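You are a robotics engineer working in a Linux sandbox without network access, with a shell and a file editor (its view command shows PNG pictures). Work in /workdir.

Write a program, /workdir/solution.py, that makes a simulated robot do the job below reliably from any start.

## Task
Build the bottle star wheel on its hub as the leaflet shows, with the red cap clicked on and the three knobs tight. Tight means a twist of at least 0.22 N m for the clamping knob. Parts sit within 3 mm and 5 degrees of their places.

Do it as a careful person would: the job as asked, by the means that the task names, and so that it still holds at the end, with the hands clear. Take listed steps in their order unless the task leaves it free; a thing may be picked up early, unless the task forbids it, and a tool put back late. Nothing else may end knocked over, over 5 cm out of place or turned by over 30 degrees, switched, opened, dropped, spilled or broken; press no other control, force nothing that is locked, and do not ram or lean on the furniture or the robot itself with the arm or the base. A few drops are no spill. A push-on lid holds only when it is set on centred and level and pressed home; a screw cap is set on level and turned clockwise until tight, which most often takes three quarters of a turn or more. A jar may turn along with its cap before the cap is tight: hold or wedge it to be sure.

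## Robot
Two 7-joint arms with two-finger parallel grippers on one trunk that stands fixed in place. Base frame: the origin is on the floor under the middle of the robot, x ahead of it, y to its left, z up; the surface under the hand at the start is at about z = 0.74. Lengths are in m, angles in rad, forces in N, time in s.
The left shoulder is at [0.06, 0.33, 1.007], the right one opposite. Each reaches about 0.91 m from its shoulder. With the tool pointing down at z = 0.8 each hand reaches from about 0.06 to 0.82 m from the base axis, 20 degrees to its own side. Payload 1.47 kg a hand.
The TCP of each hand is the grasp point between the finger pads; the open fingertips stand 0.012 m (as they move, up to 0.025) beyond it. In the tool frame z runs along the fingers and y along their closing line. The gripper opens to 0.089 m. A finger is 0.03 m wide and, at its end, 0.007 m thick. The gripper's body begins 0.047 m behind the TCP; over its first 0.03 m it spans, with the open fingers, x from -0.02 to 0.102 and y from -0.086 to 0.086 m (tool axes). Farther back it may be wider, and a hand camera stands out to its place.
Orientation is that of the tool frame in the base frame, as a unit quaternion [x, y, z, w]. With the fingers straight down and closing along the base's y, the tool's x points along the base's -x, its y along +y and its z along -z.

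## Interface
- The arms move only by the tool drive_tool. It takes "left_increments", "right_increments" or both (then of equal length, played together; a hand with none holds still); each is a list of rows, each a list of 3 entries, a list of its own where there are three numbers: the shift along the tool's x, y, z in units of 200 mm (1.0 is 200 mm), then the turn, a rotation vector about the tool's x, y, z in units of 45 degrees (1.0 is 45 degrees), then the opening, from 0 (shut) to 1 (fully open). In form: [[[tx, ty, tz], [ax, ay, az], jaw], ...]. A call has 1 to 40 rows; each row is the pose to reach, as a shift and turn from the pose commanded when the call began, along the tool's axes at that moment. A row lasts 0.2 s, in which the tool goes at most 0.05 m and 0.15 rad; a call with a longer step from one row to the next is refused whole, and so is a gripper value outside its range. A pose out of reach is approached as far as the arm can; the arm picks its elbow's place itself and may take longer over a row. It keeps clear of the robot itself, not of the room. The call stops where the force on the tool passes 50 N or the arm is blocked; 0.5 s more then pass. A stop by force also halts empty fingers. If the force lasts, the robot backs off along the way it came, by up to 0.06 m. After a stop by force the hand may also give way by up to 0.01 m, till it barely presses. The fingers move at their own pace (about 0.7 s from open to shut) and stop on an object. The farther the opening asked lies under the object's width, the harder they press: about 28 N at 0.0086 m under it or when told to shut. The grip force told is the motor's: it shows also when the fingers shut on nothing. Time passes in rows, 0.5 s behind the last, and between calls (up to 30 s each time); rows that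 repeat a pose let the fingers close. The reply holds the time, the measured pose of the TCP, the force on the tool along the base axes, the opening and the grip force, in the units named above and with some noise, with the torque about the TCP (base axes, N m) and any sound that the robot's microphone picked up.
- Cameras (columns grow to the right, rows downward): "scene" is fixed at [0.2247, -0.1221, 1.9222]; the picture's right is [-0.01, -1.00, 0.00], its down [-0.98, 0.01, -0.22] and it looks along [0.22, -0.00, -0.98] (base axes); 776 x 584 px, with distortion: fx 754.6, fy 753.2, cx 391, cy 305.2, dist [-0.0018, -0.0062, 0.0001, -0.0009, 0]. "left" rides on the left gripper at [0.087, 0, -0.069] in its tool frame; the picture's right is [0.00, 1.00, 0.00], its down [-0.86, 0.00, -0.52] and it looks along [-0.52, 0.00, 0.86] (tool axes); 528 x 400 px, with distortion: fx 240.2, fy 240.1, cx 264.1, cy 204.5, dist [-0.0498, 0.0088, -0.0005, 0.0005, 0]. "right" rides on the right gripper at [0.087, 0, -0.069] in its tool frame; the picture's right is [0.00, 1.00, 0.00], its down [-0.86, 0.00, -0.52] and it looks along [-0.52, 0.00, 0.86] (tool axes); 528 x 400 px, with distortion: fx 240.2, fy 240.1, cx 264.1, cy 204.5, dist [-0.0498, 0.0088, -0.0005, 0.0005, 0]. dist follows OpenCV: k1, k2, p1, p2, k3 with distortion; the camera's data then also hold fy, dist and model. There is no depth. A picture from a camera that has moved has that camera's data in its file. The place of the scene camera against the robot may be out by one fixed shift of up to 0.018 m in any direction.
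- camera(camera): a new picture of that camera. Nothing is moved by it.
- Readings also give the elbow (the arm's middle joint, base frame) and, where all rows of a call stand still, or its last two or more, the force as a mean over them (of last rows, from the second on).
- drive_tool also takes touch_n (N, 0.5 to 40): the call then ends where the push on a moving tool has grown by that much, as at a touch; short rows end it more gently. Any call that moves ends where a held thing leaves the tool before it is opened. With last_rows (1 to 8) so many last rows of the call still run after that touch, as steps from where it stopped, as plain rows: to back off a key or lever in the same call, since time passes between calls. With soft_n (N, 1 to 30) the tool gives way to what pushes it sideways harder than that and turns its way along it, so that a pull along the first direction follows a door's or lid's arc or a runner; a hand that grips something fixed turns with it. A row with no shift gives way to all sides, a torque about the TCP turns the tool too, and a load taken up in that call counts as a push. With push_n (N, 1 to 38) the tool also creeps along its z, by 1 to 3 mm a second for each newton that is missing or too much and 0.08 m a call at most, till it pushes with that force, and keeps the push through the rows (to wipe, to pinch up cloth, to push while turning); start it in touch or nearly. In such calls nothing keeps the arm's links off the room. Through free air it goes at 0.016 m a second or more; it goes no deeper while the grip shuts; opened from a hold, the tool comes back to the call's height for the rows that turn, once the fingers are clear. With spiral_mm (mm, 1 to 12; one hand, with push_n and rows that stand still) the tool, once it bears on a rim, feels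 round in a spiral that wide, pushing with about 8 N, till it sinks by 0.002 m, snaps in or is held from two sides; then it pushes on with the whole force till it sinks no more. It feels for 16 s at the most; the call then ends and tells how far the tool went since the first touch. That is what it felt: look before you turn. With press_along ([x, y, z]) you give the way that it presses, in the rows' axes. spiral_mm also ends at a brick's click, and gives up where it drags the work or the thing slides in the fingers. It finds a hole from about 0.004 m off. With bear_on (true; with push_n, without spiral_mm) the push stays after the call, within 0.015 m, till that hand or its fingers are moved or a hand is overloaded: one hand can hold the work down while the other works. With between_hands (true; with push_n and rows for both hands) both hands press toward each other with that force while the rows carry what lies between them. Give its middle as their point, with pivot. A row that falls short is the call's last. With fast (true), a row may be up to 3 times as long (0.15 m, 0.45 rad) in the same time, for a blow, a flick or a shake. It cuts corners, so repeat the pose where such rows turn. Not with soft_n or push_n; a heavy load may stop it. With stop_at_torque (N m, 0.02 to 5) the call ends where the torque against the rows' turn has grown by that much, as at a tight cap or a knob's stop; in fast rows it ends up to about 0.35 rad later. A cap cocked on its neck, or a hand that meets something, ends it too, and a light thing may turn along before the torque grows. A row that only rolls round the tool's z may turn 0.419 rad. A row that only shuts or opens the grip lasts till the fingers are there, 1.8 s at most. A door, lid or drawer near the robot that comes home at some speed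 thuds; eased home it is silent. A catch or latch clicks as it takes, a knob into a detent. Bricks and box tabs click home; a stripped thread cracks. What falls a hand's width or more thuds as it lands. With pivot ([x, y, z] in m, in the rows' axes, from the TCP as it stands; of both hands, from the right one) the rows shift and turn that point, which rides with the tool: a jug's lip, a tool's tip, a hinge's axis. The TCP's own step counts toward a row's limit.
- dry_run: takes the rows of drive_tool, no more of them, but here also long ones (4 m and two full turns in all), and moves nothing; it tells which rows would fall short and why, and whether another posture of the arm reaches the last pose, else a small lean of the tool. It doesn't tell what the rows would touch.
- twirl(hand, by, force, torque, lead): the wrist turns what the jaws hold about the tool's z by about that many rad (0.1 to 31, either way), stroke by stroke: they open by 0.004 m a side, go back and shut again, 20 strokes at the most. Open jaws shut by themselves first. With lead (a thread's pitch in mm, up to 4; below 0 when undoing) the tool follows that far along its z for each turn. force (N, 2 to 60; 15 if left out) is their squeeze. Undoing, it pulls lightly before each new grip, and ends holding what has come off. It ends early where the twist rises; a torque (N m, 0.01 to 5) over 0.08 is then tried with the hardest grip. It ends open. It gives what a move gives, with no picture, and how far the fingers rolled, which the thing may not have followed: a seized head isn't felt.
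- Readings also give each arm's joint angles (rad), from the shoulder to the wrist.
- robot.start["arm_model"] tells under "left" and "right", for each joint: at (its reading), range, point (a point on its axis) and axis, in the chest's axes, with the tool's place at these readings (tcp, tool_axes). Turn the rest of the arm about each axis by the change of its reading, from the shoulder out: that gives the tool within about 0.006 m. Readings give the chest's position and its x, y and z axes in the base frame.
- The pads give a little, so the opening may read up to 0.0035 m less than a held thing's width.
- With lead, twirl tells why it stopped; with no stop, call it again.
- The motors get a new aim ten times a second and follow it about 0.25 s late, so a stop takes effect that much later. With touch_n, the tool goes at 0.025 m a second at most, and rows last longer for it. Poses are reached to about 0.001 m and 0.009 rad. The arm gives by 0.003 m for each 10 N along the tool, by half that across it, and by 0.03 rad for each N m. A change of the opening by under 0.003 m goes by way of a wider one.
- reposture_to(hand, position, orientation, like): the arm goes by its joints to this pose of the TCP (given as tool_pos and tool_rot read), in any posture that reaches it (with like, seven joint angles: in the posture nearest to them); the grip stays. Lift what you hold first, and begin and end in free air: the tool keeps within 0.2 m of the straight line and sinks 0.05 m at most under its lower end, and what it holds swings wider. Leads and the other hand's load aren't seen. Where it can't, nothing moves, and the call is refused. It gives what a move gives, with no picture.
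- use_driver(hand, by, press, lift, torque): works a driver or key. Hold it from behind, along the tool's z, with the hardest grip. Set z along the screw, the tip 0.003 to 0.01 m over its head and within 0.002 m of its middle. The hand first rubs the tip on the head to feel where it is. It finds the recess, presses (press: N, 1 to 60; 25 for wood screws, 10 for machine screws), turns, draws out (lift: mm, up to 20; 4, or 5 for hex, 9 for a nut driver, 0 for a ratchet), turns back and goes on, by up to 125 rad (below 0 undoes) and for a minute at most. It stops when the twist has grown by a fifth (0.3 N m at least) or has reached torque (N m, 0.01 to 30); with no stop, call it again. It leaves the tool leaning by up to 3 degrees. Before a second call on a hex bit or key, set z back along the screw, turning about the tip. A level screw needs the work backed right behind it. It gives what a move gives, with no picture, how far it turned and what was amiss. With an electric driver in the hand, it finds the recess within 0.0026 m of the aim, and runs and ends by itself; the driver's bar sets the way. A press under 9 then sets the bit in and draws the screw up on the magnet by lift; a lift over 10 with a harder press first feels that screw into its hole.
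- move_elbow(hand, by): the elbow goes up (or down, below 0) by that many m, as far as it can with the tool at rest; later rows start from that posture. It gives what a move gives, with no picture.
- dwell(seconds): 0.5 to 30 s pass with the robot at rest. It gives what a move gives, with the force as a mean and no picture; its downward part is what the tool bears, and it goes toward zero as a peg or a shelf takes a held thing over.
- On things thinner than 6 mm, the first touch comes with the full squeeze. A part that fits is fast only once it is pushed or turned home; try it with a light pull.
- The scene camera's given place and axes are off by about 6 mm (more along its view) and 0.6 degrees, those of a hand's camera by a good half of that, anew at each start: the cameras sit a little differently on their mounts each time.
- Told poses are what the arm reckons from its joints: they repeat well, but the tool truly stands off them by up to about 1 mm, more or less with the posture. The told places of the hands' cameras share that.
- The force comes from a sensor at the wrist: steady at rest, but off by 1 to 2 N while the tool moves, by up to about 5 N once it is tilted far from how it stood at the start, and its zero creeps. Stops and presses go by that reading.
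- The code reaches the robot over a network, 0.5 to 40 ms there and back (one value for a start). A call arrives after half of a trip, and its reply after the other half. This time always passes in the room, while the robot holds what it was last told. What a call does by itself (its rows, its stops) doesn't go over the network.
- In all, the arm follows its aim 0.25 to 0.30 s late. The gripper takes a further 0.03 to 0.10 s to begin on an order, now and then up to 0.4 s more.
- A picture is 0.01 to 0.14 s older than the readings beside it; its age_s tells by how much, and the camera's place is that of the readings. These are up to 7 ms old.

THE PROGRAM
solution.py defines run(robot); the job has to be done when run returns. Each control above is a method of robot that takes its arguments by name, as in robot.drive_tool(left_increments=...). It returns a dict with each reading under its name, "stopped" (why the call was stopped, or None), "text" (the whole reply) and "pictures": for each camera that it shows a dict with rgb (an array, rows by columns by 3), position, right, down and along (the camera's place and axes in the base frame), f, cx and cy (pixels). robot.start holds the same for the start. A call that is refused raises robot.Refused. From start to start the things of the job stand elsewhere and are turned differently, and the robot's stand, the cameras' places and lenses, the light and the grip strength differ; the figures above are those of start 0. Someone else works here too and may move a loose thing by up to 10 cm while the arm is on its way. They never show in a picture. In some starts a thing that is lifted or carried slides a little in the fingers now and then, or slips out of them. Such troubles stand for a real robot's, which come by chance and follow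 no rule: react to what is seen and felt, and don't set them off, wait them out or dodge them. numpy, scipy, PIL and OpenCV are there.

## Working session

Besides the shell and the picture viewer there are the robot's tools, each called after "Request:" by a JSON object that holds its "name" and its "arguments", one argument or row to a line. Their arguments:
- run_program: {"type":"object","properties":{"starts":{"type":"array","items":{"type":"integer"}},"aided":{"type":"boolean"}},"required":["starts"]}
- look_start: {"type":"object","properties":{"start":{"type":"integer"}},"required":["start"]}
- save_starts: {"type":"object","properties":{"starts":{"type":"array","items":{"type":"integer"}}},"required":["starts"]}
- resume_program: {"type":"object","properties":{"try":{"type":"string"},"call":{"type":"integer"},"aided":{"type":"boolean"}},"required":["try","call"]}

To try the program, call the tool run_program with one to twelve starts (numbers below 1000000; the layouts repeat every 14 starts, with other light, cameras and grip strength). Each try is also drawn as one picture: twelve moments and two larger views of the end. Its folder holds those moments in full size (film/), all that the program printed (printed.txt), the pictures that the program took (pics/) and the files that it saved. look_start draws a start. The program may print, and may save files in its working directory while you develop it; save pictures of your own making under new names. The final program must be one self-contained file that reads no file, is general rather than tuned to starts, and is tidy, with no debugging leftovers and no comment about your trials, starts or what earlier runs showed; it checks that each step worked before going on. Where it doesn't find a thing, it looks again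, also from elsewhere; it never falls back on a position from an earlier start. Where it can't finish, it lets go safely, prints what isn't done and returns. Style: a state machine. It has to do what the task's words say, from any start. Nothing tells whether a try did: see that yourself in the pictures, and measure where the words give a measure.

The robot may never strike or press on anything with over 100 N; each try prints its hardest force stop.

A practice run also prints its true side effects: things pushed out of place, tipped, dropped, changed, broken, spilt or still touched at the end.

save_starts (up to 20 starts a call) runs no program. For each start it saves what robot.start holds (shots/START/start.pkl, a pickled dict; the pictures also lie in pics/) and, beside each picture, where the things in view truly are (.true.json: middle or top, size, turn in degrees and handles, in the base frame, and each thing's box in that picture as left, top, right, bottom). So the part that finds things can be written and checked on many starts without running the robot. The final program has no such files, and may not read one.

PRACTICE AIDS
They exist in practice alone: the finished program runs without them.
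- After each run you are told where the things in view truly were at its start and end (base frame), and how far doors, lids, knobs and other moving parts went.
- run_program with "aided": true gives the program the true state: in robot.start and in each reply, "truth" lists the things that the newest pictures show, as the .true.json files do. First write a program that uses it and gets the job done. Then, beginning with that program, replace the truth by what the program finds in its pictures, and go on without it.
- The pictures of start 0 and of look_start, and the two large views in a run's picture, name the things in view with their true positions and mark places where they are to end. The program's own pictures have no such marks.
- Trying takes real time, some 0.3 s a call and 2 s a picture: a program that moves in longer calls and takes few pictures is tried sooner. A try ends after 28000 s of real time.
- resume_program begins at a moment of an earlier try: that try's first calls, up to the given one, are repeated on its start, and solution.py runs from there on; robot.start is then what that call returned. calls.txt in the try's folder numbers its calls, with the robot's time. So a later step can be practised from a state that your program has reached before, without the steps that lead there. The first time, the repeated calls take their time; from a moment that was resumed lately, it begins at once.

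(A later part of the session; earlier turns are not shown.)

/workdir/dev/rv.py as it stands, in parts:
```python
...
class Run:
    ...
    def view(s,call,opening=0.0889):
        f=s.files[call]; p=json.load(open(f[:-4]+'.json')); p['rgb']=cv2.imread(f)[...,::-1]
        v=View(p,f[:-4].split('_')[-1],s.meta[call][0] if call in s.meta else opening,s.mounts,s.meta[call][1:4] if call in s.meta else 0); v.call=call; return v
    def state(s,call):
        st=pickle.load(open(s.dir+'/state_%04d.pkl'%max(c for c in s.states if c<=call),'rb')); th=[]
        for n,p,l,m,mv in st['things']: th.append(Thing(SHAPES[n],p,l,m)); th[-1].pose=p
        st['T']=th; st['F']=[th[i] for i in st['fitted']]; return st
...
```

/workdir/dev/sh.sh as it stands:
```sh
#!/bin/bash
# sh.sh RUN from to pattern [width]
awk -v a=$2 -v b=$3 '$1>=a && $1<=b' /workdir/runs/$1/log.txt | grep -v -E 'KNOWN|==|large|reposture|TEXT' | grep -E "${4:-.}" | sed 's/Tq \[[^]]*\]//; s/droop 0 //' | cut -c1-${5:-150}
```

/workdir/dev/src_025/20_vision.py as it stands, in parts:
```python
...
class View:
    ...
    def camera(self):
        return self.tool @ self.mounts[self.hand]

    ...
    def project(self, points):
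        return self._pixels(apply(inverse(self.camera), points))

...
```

```bash
cd /workdir; cat > dev/crop.py <<'EOF'
# crop.py out  run:call_from:call_to:x,y,z(mm) ...   rows of crops round a point
_n=__name__; __name__='x'; exec(open('/workdir/dev/simplan.py').read())
rows=[]
for a in sys.argv[2:]:
    run,c0,c1,p=a.split(':'); R=Run(run); R.mounts.update(R.state(max(int(c1),R.states[0]))['mounts']); p=np.array(p.split(','),float)*1e-3; ims=[]
    for c in [c for c in R.files if int(c0)<=c<=int(c1)][-4:]:
        v=R.view(c); q=v.project(p); h=v.focal[0]*0.045/np.linalg.norm(v.camera[:3,3]-p); z=125/h
        ims.append(cv2.warpAffine(v.rgb,np.array([[z,0,125-q[0]*z],[0,z,125-q[1]*z]]),(250,250),flags=cv2.INTER_CUBIC))
    rows.append(np.hstack(ims+[np.zeros((250,250,3),np.uint8)]*(4-len(ims))))
cv2.imwrite('/workdir/view/'+sys.argv[1],np.vstack(rows)[...,::-1])
EOF
dev/sh.sh 026_start22 596 680 'cap|TROU|seen|hold|push|short|insert' | head -24; dev/sh.sh 026_start22 1800 9999 'small|TROU' | tail -3;  p=$(grep 'small red cap' runs/026_start22/log.txt | sed -n 2p | sed 's/.*\[ *//; s/\].*//' | awk '{print $1","$2","$3+8}'); python3 dev/crop.py a.png 026_start20:405:412:446,167,763 026_start22:598:616:$p 026_start16:1043:1053:463,135,751 026_start19:1120:1128:367,-280,750
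```

```text
596 984 DROP red cap in align [ 459.71 -240.01 873.8 ] F [-0.5 0.6 -0.6]  op 29.7 24.2 None
598 986 TROUBLE the right arm did not arrive: the held thing left the tool 
610 1003 small red cap [ 431. -272.1 753.6 65.7 86.1] 0.741
610 1003 PLAN right red cap [ 431. -272.1 753.6 65.7 86.1] -> [ 499.4 -186.3 754.4 169.3 90. ] table w 29.6 tool [ 439.4 -270.6 774.1 49.3 164.5] tilt
614 1011   seen [-0.33 -0.35 -0.21 -7.82 5.08 22.13] 0.613 [0.65]
619 1018   hold [-0.09 0. 0.2 0.38 32.62 25.95] [0.47 0.45 0.46 0.45 0.32 0.31 0.26]
621 1025   hold [ -0.1 -0.1 -0.28 -0. -16.52 0.79] [0.63 0.56 0.55 0.6 0.47 0.26 0.12]
632 1042 small red cap [ 497.1 -202.6 755. -9.4 90. ] 0.643
632 1042 PLAN right red cap [ 497.1 -202.6 755. -9.4 90. ] -> [ 528. -207.1 754.5 -129.4 90. ] table w 29.6 tool [ 498.4 -194.7 769.7 -99.4 180. ] til
636 1052   seen [-0.25 -0.19 -0.2 31.59 -2.78 12.83] 0.537 [0.56]
641 1059   hold [ 0.27 -0.06 0.3 0.2 -11.41 1.43] [0.44 0.35 0.33 0.26 0.16 0.14 0.12]
644 1068   hold [ 0.1 -0.09 0.2 0.05 -7.98 -5.3 ] [0.44 0.37 0.39 0.29 0.19 0.22 0.11]
655 1085 small red cap [ 527.8 -206.9 754.9 -130.1 90. ] 0.696
655 1085 PLAN right red cap [ 527.8 -206.9 754.9 -130.1 90. ] -> [ 534. -212. 740. 71.5 0. ] table w 29.6 tool [ 549.4 -225. 771.7 -40. 150. ] tilt -3
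659 1090   seen [-0.33 0.07 -0.52 3.1 5.25 -2.04] 0.745 [0.76]
664 1097   hold [ -0.15 0.18 -0.31 -3.33 -11. -16.15] [0.73]
666 1104   hold [ 2.25 -0.28 2.9 -0.21 144.3 17.49] [0.45 0.63 0.52 0.64 0.41 0.27 0.32]
672 1110 PLAN right red cap [ 533.9 -212.9 740.2 72.3 0.1] -> [580.6 -49.3 850. 60. 0. ] seat w 29.6 tool [ 534. -212.9 769.9 -105. 179.9] tilt 0.0775
677 1121   seen [ 0.04 0.5 0.49 31.49 -22.23 19.95] 0.756 [0.79]
1808 3460 TROUBLE the red cap does not go onto its seat 
1861 3568 TROUBLE the red cap does not go onto its seat 
```

View /workdir/view/a.png

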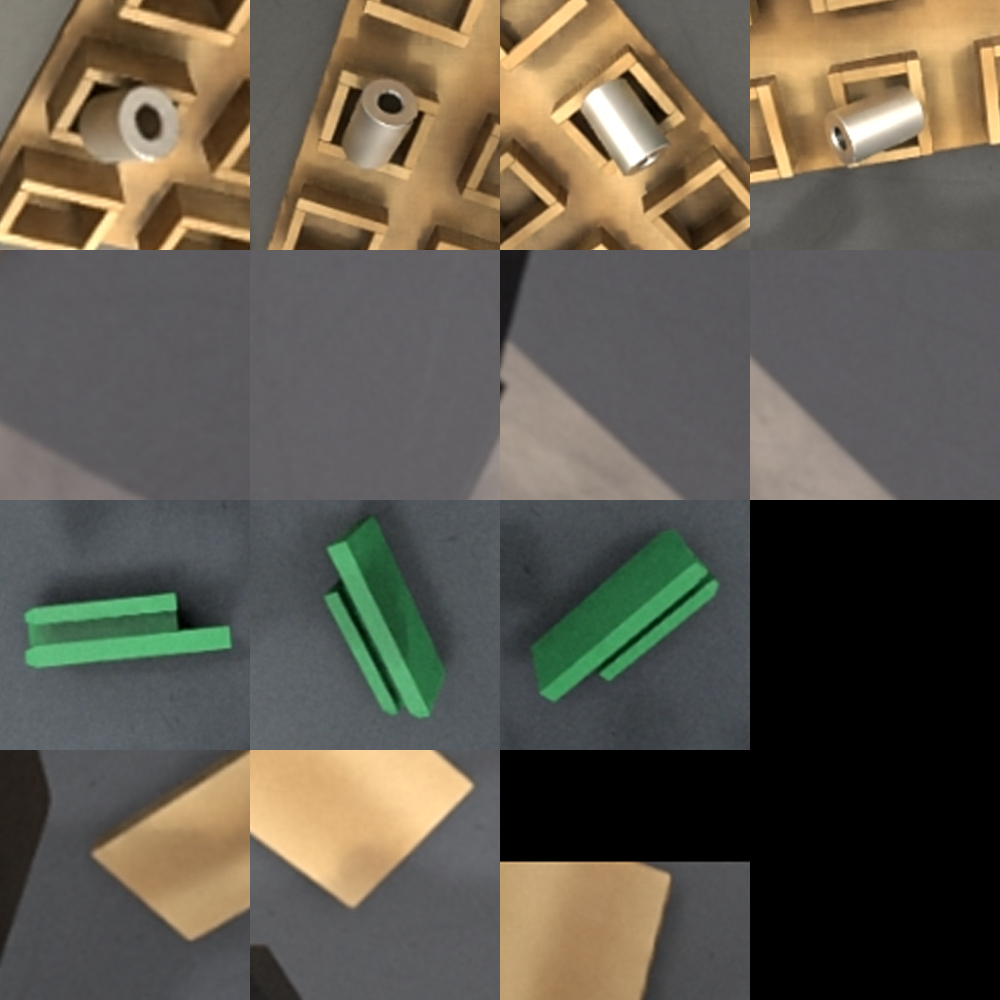

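```bash
cd /workdir; python3 dev/crop.py a.png 026_start22:598:610:431,-272,755 026_start22:645:655:528,-207,755 026_start22:666:677:534,-213,748 026_start22:681:700:580,-49,868; dev/sh.sh 026_start22 677 720 . | head -22; ls runs/026_start19/film | head -20;  python3 - <<'EOF'
import json,glob
for f in glob.glob('/workdir/runs/026_start19/film/*.json')[:2]: print(f)
EOF
```

```text
677 1121   seen [ 0.04 0.5 0.49 31.49 -22.23 19.95] 0.756 [0.79]
680 1126   gripped [ 533.51 -213.11 770.4 ] F [ 0. 0.4 -0.1]  op 28.8 24.1 None
682 1127   hold [ 0.25 -0.07 0.51 2.21 -15.08 0.59] [0.77]
684 1130   hold [-0.07 -0.08 0.07 -1. -7.27 -0.33] [0.52 0.42 0.41 0.22 0.12 0.32 0.14]
684 1130   wheel [-0.57 -0.26 0.18 -0.84 2.5 2.42] 0.74
687 1134   inserted [581.11 -47.61 889.1 ] F [0.1 0.3 0.4]  op 27.6 23.8 stopped in row 5 (right hand): the force on the tool changed by as much as wa
687 1134   short [ 0.55 0.86 8.65 -0.48 -2.96 1.38]
687 1134   short [ 0.55 0.86 8.65 -0.48 -2.96 1.38]
689 1135   hold [ 0.18 -0.04 -0.02 0.39 11.87 -0.09] [0.42 0.33 0.37 0.19 0.39 0.35 0.16]
689 1135   wheel [-0.55 -0.02 0.27 -1.52 2.37 -0.95] 0.754
692 1138   inserted [581.41 -47.91 889.3 ] F [-0.4 0.3 0.6]  op 27.6 24.0 stopped in row 5 (right hand): the force on the tool changed by as much as w
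692 1138   short [ 0.94 0.43 8.78 3.18 -1.12 -2.38]
693 1156    pushed [585.11 -47.61 889.1 ] F [-0.6 2.5 5.9]  op 27.6 24.2 None
694 1157   short [ 4.34 -1.77 8.58 5.63 -8.99 -2.35]
696 1158   hold [ -1.55 -0.01 2.02 2.07 -56.38 2.25] [0.39 0.38 0.37 0.23 0.4 0.34 0.39]
696 1158   wheel [-0.62 -0.2 0.21 0.14 2.86 2.37] 0.734
701 1163   inserted [580.91 -47.91 889.3 ] F [-0.3 0. 0.7]  op 27.6 24.2 stopped in row 5 (right hand): the force on the tool changed by as much as wa
701 1163   short [ 0.29 0.45 6.83 -4.06 3. 0.18]
702 1166    pushed [583.41 -46.61 888.6 ] F [-4.2 -1.7 24.5]  op 27.6 24.5 None
704 1169    pushed [584.71 -45.91 888.3 ] F [-5.6 -1.4 33.4]  op 27.6 23.6 None
706 1172    MISS [-2.5 -1.6 -4.4 -5.22 8.52 -0.16] [ 0.61 0.53 -0.13 1.53 0.03 1.14 2.52] clock: 1171.6|left_tool_pos: [0.2614, 0.8193, 1.0833]|left_t
706 1172 TROUBLE the red cap did not click on 
00_0s.png
01_49s.png
02_95s.png
03_162s.png
04_277s.png
05_466s.png
06_670s.png
07_974s.png
08_1140s.png
09_1416s.png
10_1654s.png
11_1966s.png
```

View /workdir/view/a.png

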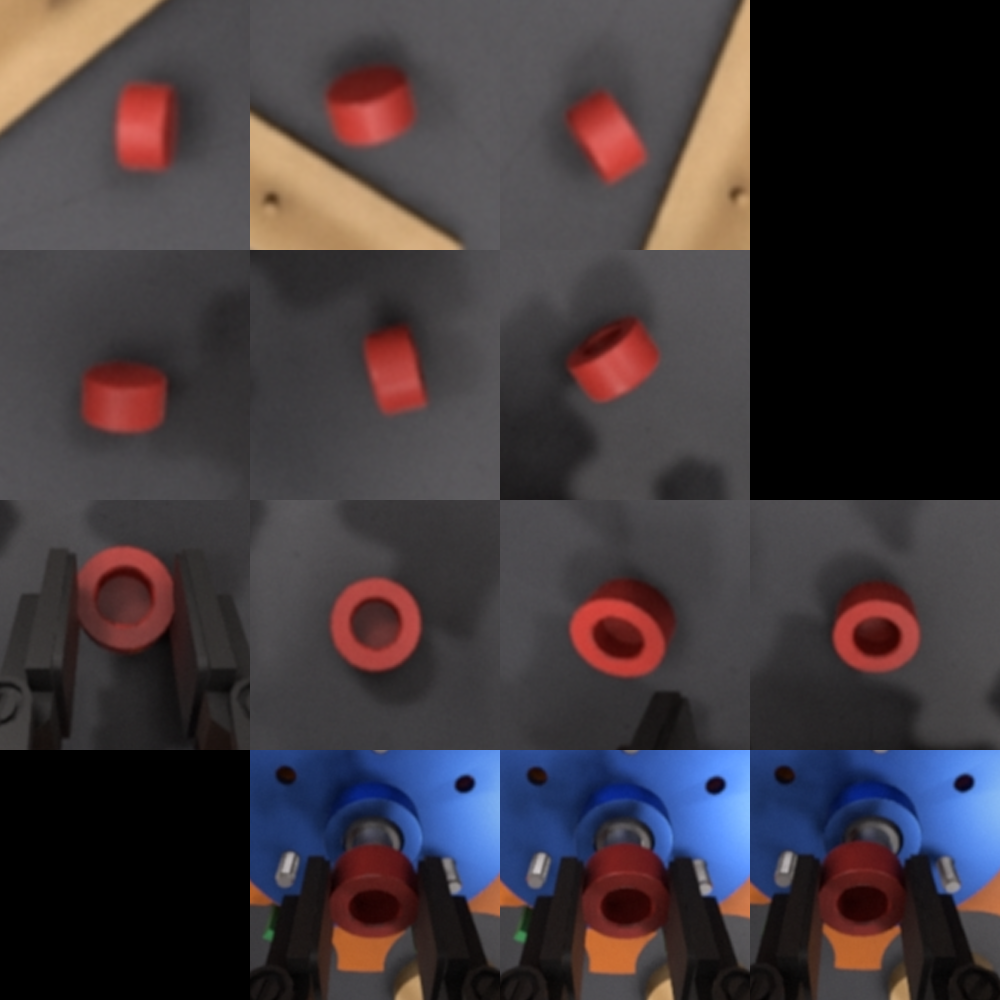

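```bash
cd /workdir; ls; wc -l dev/src/*
```

```text
__pycache__
dev
pics
runs
shots
solution.py
start0
view
    93 dev/src/00_head.py
   206 dev/src/10_shapes.py
   289 dev/src/20_vision.py
   373 dev/src/25_finder.py
   193 dev/src/30_arm.py
   432 dev/src/40_plan.py
   258 dev/src/45_bench.py
   429 dev/src/50_build.py
  2273 total
```

```bash
cd /workdir; cat dev/src/00_head.py dev/src/10_shapes.py
```

```text
"""Builds the bottle star wheel on its hub, in the order of the leaflet.

Every part is a stack of prisms.  The hand cameras fit these models to the edges in
their pictures; a planner picks grips that are clear of everything seen; a state
machine fetches each part, stands it upright if need be, fits it and checks it.
"""
from collections import Counter
from contextlib import suppress
from functools import cached_property, lru_cache
from itertools import chain, islice, product

import cv2
import numpy as np
from scipy import ndimage
from scipy.spatial.transform import Rotation

MM = 0.001
DEG = np.pi / 180
UP = np.array([0.0, 0.0, 1.0])
HANDS = ("left", "right")


class Trouble(Exception):
    """A step did not go as planned; the state machine looks again and retries."""


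# ---------------------------------------------------------------- poses (4 x 4)

def frame(position=(0, 0, 0), axes=None):
    pose = np.eye(4)
    pose[:3, 3] = position
    if axes is not None:
        pose[:3, :3] = axes
    return pose


def turned(vector):
    return cv2.Rodrigues(np.asarray(vector, float))[0]


def turn_of(axes):
    return Rotation.from_matrix(axes).as_rotvec()


def about(axis, angle):
    return frame(axes=turned(np.eye(3)["xyz".index(axis)] * angle))


def inverse(pose):
    return frame(-pose[:3, :3].T @ pose[:3, 3], pose[:3, :3].T)


def apply(pose, points):
    return np.asarray(points) @ pose[:3, :3].T + pose[:3, 3]


def shifted(pose, shift):
    return frame(pose[:3, 3] + shift, pose[:3, :3])


def nudged(pose, twist):
    """The pose shifted by twist[:3] and turned about its own origin by twist[3:]."""
    return frame(pose[:3, 3] + twist[:3], turned(twist[3:]) @ pose[:3, :3])


def twist_to(pose, goal):
    return np.r_[goal[:3, 3] - pose[:3, 3], turn_of(goal[:3, :3] @ pose[:3, :3].T)]


def unit(vectors):
    vectors = np.asarray(vectors, float)
    return vectors / np.maximum(np.linalg.norm(vectors, axis=-1, keepdims=True), 1e-12)


def heading(pose):
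    return np.arctan2(pose[1, 0], pose[0, 0])


def lean(pose):
    return np.arccos(np.clip(pose[2, 2], -1, 1))


def wrapped(angle, period=2 * np.pi):
    return (angle + period / 2) % period - period / 2


def upright(position, yaw=0.0):
    return frame(position) @ about("z", yaw)


def tool_down(position, yaw=0.0, tilt=0.0):
    """A tool pose; at yaw 0 the camera is on the robot's side, and a tilt raises it."""
    return upright(position, yaw) @ about("y", np.pi + tilt)


# ---------------------------------------------------------------- shapes

def circle(radius, centre=(0, 0), sides=32):
    angles = np.arange(sides) * 2 * np.pi / sides
    return np.c_[np.cos(angles), np.sin(angles)] * radius + centre


def oblong(x0, x1, y0, y1):
    return np.array([(x0, y0), (x1, y0), (x1, y1), (x0, y1)], float)


def spun(points, angle):
    return np.asarray(points, float) @ about("z", angle)[:2, :2].T


class Prism:
    """An outline with holes, drawn counter-clockwise in mm and raised from z0 to z1."""

    def __init__(self, z0, z1, outline, holes=()):
        self.z0, self.z1 = z0 * MM, z1 * MM
        self.loops = [np.asarray(outline) * MM] + [np.asarray(h)[::-1] * MM for h in holes]
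        low, high = self.loops[0].min(0), self.loops[0].max(0)
        self.centre = (low + high) / 2
        self.radius = np.linalg.norm(self.loops[0] - self.centre, axis=1).max()
        self.cell = max(0.2 * MM, (high - low).max() / 600)
        self.corner = low - 3 * MM
        size = np.ceil((high + 3 * MM - self.corner) / self.cell).astype(int)
        inside = np.zeros(size[::-1], np.uint8)
        cv2.fillPoly(inside, [np.round((l - self.corner) / self.cell * 16).astype(np.int32)
                              for l in self.loops], 1, shift=4)
        self.field = self.cell * (ndimage.distance_transform_edt(1 - inside)
                                  - ndimage.distance_transform_edt(inside) + inside)

    def flat_distance(self, xy):
        """Signed distance from the outline, below zero inside the material."""
        cells = (xy - self.corner) / self.cell
        held = np.clip(cells, 0, np.array(self.field.shape[::-1]) - 1)
        index = np.rint(held).astype(int)
        return (self.field[index[..., 1], index[..., 0]]
                + np.linalg.norm(cells - held, axis=-1) * self.cell)

    def distance(self, points):
        flat = self.flat_distance(points[..., :2])
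        high = np.maximum(self.z0 - points[..., 2], points[..., 2] - self.z1)
        return (np.hypot(np.maximum(flat, 0), np.maximum(high, 0))
                + np.minimum(np.maximum(flat, high), 0))

    def hides(self, points, eye):
        """Which of the points this prism hides from the eye."""
        ray = eye - points
        with np.errstate(divide="ignore", invalid="ignore"):
            ends = (np.array([self.z0 + 0.2 * MM, self.z1 - 0.2 * MM]) - points[:, 2:]) / ray[:, 2:]
            length = np.maximum(np.linalg.norm(ray[:, :2], axis=1), 1e-9)
            nearest = ((self.centre - points[:, :2]) * ray[:, :2]).sum(1) / length ** 2
            miss = np.linalg.norm(points[:, :2] + nearest[:, None] * ray[:, :2] - self.centre, axis=1)
            half = np.sqrt(self.radius ** 2 - miss ** 2) / length
            enter = np.maximum(np.maximum(ends.min(1), nearest - half), 0)
            leave = np.minimum(np.minimum(ends.max(1), nearest + half), 1)
        hidden = enter < leave
        if hidden.any():
            along = np.linspace(enter[hidden], leave[hidden], 12, axis=1)[..., None]
            path = points[hidden, None, :2] + along * ray[hidden, None, :2]
            hidden[hidden] = self.flat_distance(path).min(1) < -0.3 * MM - self.cell / 2
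        return hidden

    def walls(self, spacing):
        """Points along the outlines, with the direction and the outward normal there."""
        points, tangents = [], []
        for loop in self.loops:
            sides = np.roll(loop, -1, 0) - loop
            run = np.r_[0, np.cumsum(np.linalg.norm(sides, axis=1))]
            count = max(8, int(run[-1] / spacing))
            at = (np.arange(count) + 0.5) * run[-1] / count
            side = np.searchsorted(run, at) - 1
            tangents.append(unit(sides)[side])
            points.append(loop[side] + tangents[-1] * (at - run[side])[:, None])
        tangents = np.vstack(tangents)
        return np.vstack(points), tangents, np.c_[tangents[:, 1], -tangents[:, 0]]

    def edges(self, spacing):
        """Rows of: point, direction, the normals of the two faces, and whether it is a crease."""
        points, tangents, normals = self.walls(spacing)
        one = np.ones(len(points))
        rows = [np.c_[points, z * one, tangents, 0 * one, 0 * points, facing * one, normals, 0 * one, one]
                for z, facing in ((self.z0, -1), (self.z1, 1))]
        count = int((self.z1 - self.z0) / spacing)
        heights = self.z0 + (np.arange(count) + 0.5) * (self.z1 - self.z0) / max(count, 1)
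        for loop in self.loops:
            after = unit(np.roll(loop, -1, 0) - loop)[:, ::-1] * [1, -1]
            before = np.roll(after, 1, 0)
            crease = (after * before).sum(1) < 0.75
            one = np.ones(len(loop))
            rows += [np.c_[loop, z * one, 0 * loop, one, before, 0 * one, after, 0 * one, crease]
                     for z in heights]
        return np.vstack(rows)

    def skin(self, spacing):
        rim = self.walls(spacing)[0]
        heights = np.linspace(self.z0, self.z1, int((self.z1 - self.z0) / spacing) + 2)
        low, high = self.loops[0].min(0), self.loops[0].max(0)
        grid = np.mgrid[low[0]:high[0]:spacing, low[1]:high[1]:spacing].reshape(2, -1).T
        face = grid[self.flat_distance(grid) < 0]
        return np.vstack([np.c_[rim, np.full(len(rim), z)] for z in heights]
                         + [np.c_[face, np.full(len(face), z)] for z in (self.z0, self.z1)])


class Shape:
    """A rigid thing made of prisms; fold is its symmetry about z, 0 for a round thing."""

    def __init__(self, name, prisms, spacing, fold, colour=None):
        self.name, self.prisms, self.fold, self.colour = name, prisms, fold, colour
        edges = []
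        for prism in prisms:
            rows = prism.edges(spacing * MM)
            beside = rows[:, :3] + 0.4 * MM * (rows[:, 6:9] + rows[:, 9:12])
            flush = rows[:, :3] + 0.5 * MM * (rows[:, 6:9] - rows[:, 9:12])
            buried = np.zeros(len(rows), bool)
            for other in (p for p in prisms if p is not prism):
                step = other.distance(rows[:, :3] + 0.5 * MM * (rows[:, 6:9] + 2 * rows[:, 9:12]))
                buried |= (other.distance(flush) < 0) & (other.distance(beside) > 0) & (step < 1.2 * MM)
                buried |= other.distance(rows[:, :3] + 0.5 * MM * (rows[:, 9:12] - rows[:, 6:9])) < 0
            edges.append(rows[~buried])
        self.edges = np.vstack(edges)
        self.dense = np.vstack([p.skin(0.7 * MM) for p in prisms])
        self.skin = np.vstack([p.skin(2.5 * spacing * MM) for p in prisms])
        self.height = max(p.z1 for p in prisms)
        self.middle = np.array([0, 0, self.height / 2])
        self.radius = np.linalg.norm(self.dense[:, :2], axis=1).max()
        self.reach = np.linalg.norm(self.dense - self.middle, axis=1).max()

    def distance(self, points):
        return np.min([p.distance(points) for p in self.prisms], axis=0)

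    def hides(self, points, eye):
        hidden = np.zeros(len(points), bool)
        for prism in self.prisms:
            hidden[~hidden] = prism.hides(points[~hidden], eye)
        return hidden

    def resting(self, axes, spot, floor):
        """The pose with these axes that has its middle over the spot and touches the floor."""
        position = np.r_[spot[:2], 0] - axes @ self.middle
        position[2] = floor - (self.skin @ axes[2]).min() + self.prisms[0].z0 * max(axes[2, 2], 0)
        return frame(position, axes)


def plate_outline():
    angles = np.linspace(0.39, 1.205, 10)
    pocket = np.c_[117.76 - 45.23 * np.cos(angles), 45.23 * np.sin(angles)]
    half = np.vstack([[(58.9, 8.27), (65.7, 8.27), (65.7, 4.12), (72, 4.12), (72, 14.2)], pocket])
    sector = np.vstack([(half * [1, -1])[::-1], half, spun([(109.9, 0)], 30 * DEG)])
    return np.vstack([spun(sector, (30 + 60 * k) * DEG) for k in range(6)])


def knob_outline():
    angles = np.arange(48) * 2 * np.pi / 48
    return circle(1, sides=48) * (15.1 + 1.3 * np.cos(6 * angles))[:, None]


STUDS = circle(42, sides=3)
STUD_HOLES = [circle(3.9, centre, 16) for centre in circle(42, sides=6)]
PAD_HALF = np.array([(9.8, 12.7), (2.3, 12.7), (2.3, 3.6), (-4.6, 3.6), (-4.6, 7.9), (-10.5, 7.9)])

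PEGS = [(0, y) for y in (251, 201, 151, 98, 45, -8, -68, -131, -194)]
POCKETS = [(x, y) for x in (-30, 30) for y in (-55, 0, 55)]

HUB = Shape("hub", [Prism(0, 9, oblong(-74.2, 74.2, -74.2, 74.2)), Prism(23, 34.5, circle(67.5, sides=64)),
                    Prism(34.5, 109.2, circle(11.8)), Prism(109.2, 118.5, circle(7.4))]
            + [Prism(34.5, 110, circle(3.7, centre, 16)) for centre in STUDS]
            + [Prism(9, 13, circle(5, centre, 12)) for centre in oblong(-62, 62, -62, 62)], 2.5, 1)
RAIL = Shape("rail", [Prism(0, 7.5, oblong(-24.7, 24.7, -269.5, 269.5))]
             + [Prism(7.5, 17, circle(2.4, centre, 12)) for centre in PEGS], 3, 1, "wood")
TRAY = Shape("tray", [Prism(0, 4, oblong(-55, 55, -80, 80))]
             + [Prism(4, 18, oblong(-19, 19, -16.3, 16.3) + centre, [oblong(-15, 15, -12.3, 12.3) + centre])
                for centre in POCKETS], 3, 2, "wood")
RISER = Shape("riser", [Prism(0, 17, circle(54.6, sides=48))], 3, 0, "wood")
PLATE = Shape("star plate", [Prism(0.8, 12, plate_outline(), [circle(12.2)] + STUD_HOLES)], 2.5, 6, "orange")
SPACER = Shape("spacer", [Prism(0.5, 29.5, circle(9.8), [circle(4.3, sides=16)])], 1.2, 0)
PAD = Shape("pad", [Prism(2, 54, np.vstack([PAD_HALF, (PAD_HALF * [1, -1])[::-1]])),
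                    Prism(54, 70, oblong(2.3, 9.8, -12.7, 12.7))], 1.5, 1, "green")
DISC = Shape("clamp disc", [Prism(0.3, 5.3, circle(67.6, sides=64), [circle(12.5)] + STUD_HOLES),
                            Prism(5.3, 19, circle(19.4), [circle(12.5)])], 2.5, 6, "blue")
CAP = Shape("red cap", [Prism(0.4, 11, circle(14.6), [circle(7.7)]), Prism(11, 15.6, circle(14.6))], 1.5, 0, "red")
WASHER = Shape("washer", [Prism(0, 2.6, circle(10.6), [circle(4.8, sides=16)])], 1.2, 0, "brass")
KNOB = Shape("knob", [Prism(0.3, 27.1, circle(7.7, sides=24), [circle(4.3, sides=16)]),
                      Prism(27.1, 40, knob_outline())], 1.2, 6)


class Thing:
    """A shape at a pose; a loose thing is a part that is not on the hub yet."""

    def __init__(self, shape, pose, loose=False, merit=1.0):
        if shape in (PLATE, SPACER, WASHER) and pose[2, 2] < -0.2:
            pose = pose @ frame(2 * shape.middle) @ about("x", np.pi)
        self.shape, self.pose, self.loose, self.merit = shape, pose, loose, merit
        self.moves = 0

    @property
    def middle(self):
        return apply(self.pose, self.shape.middle)

    @property
    def skin(self):
        return apply(self.pose, self.shape.skin)
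```

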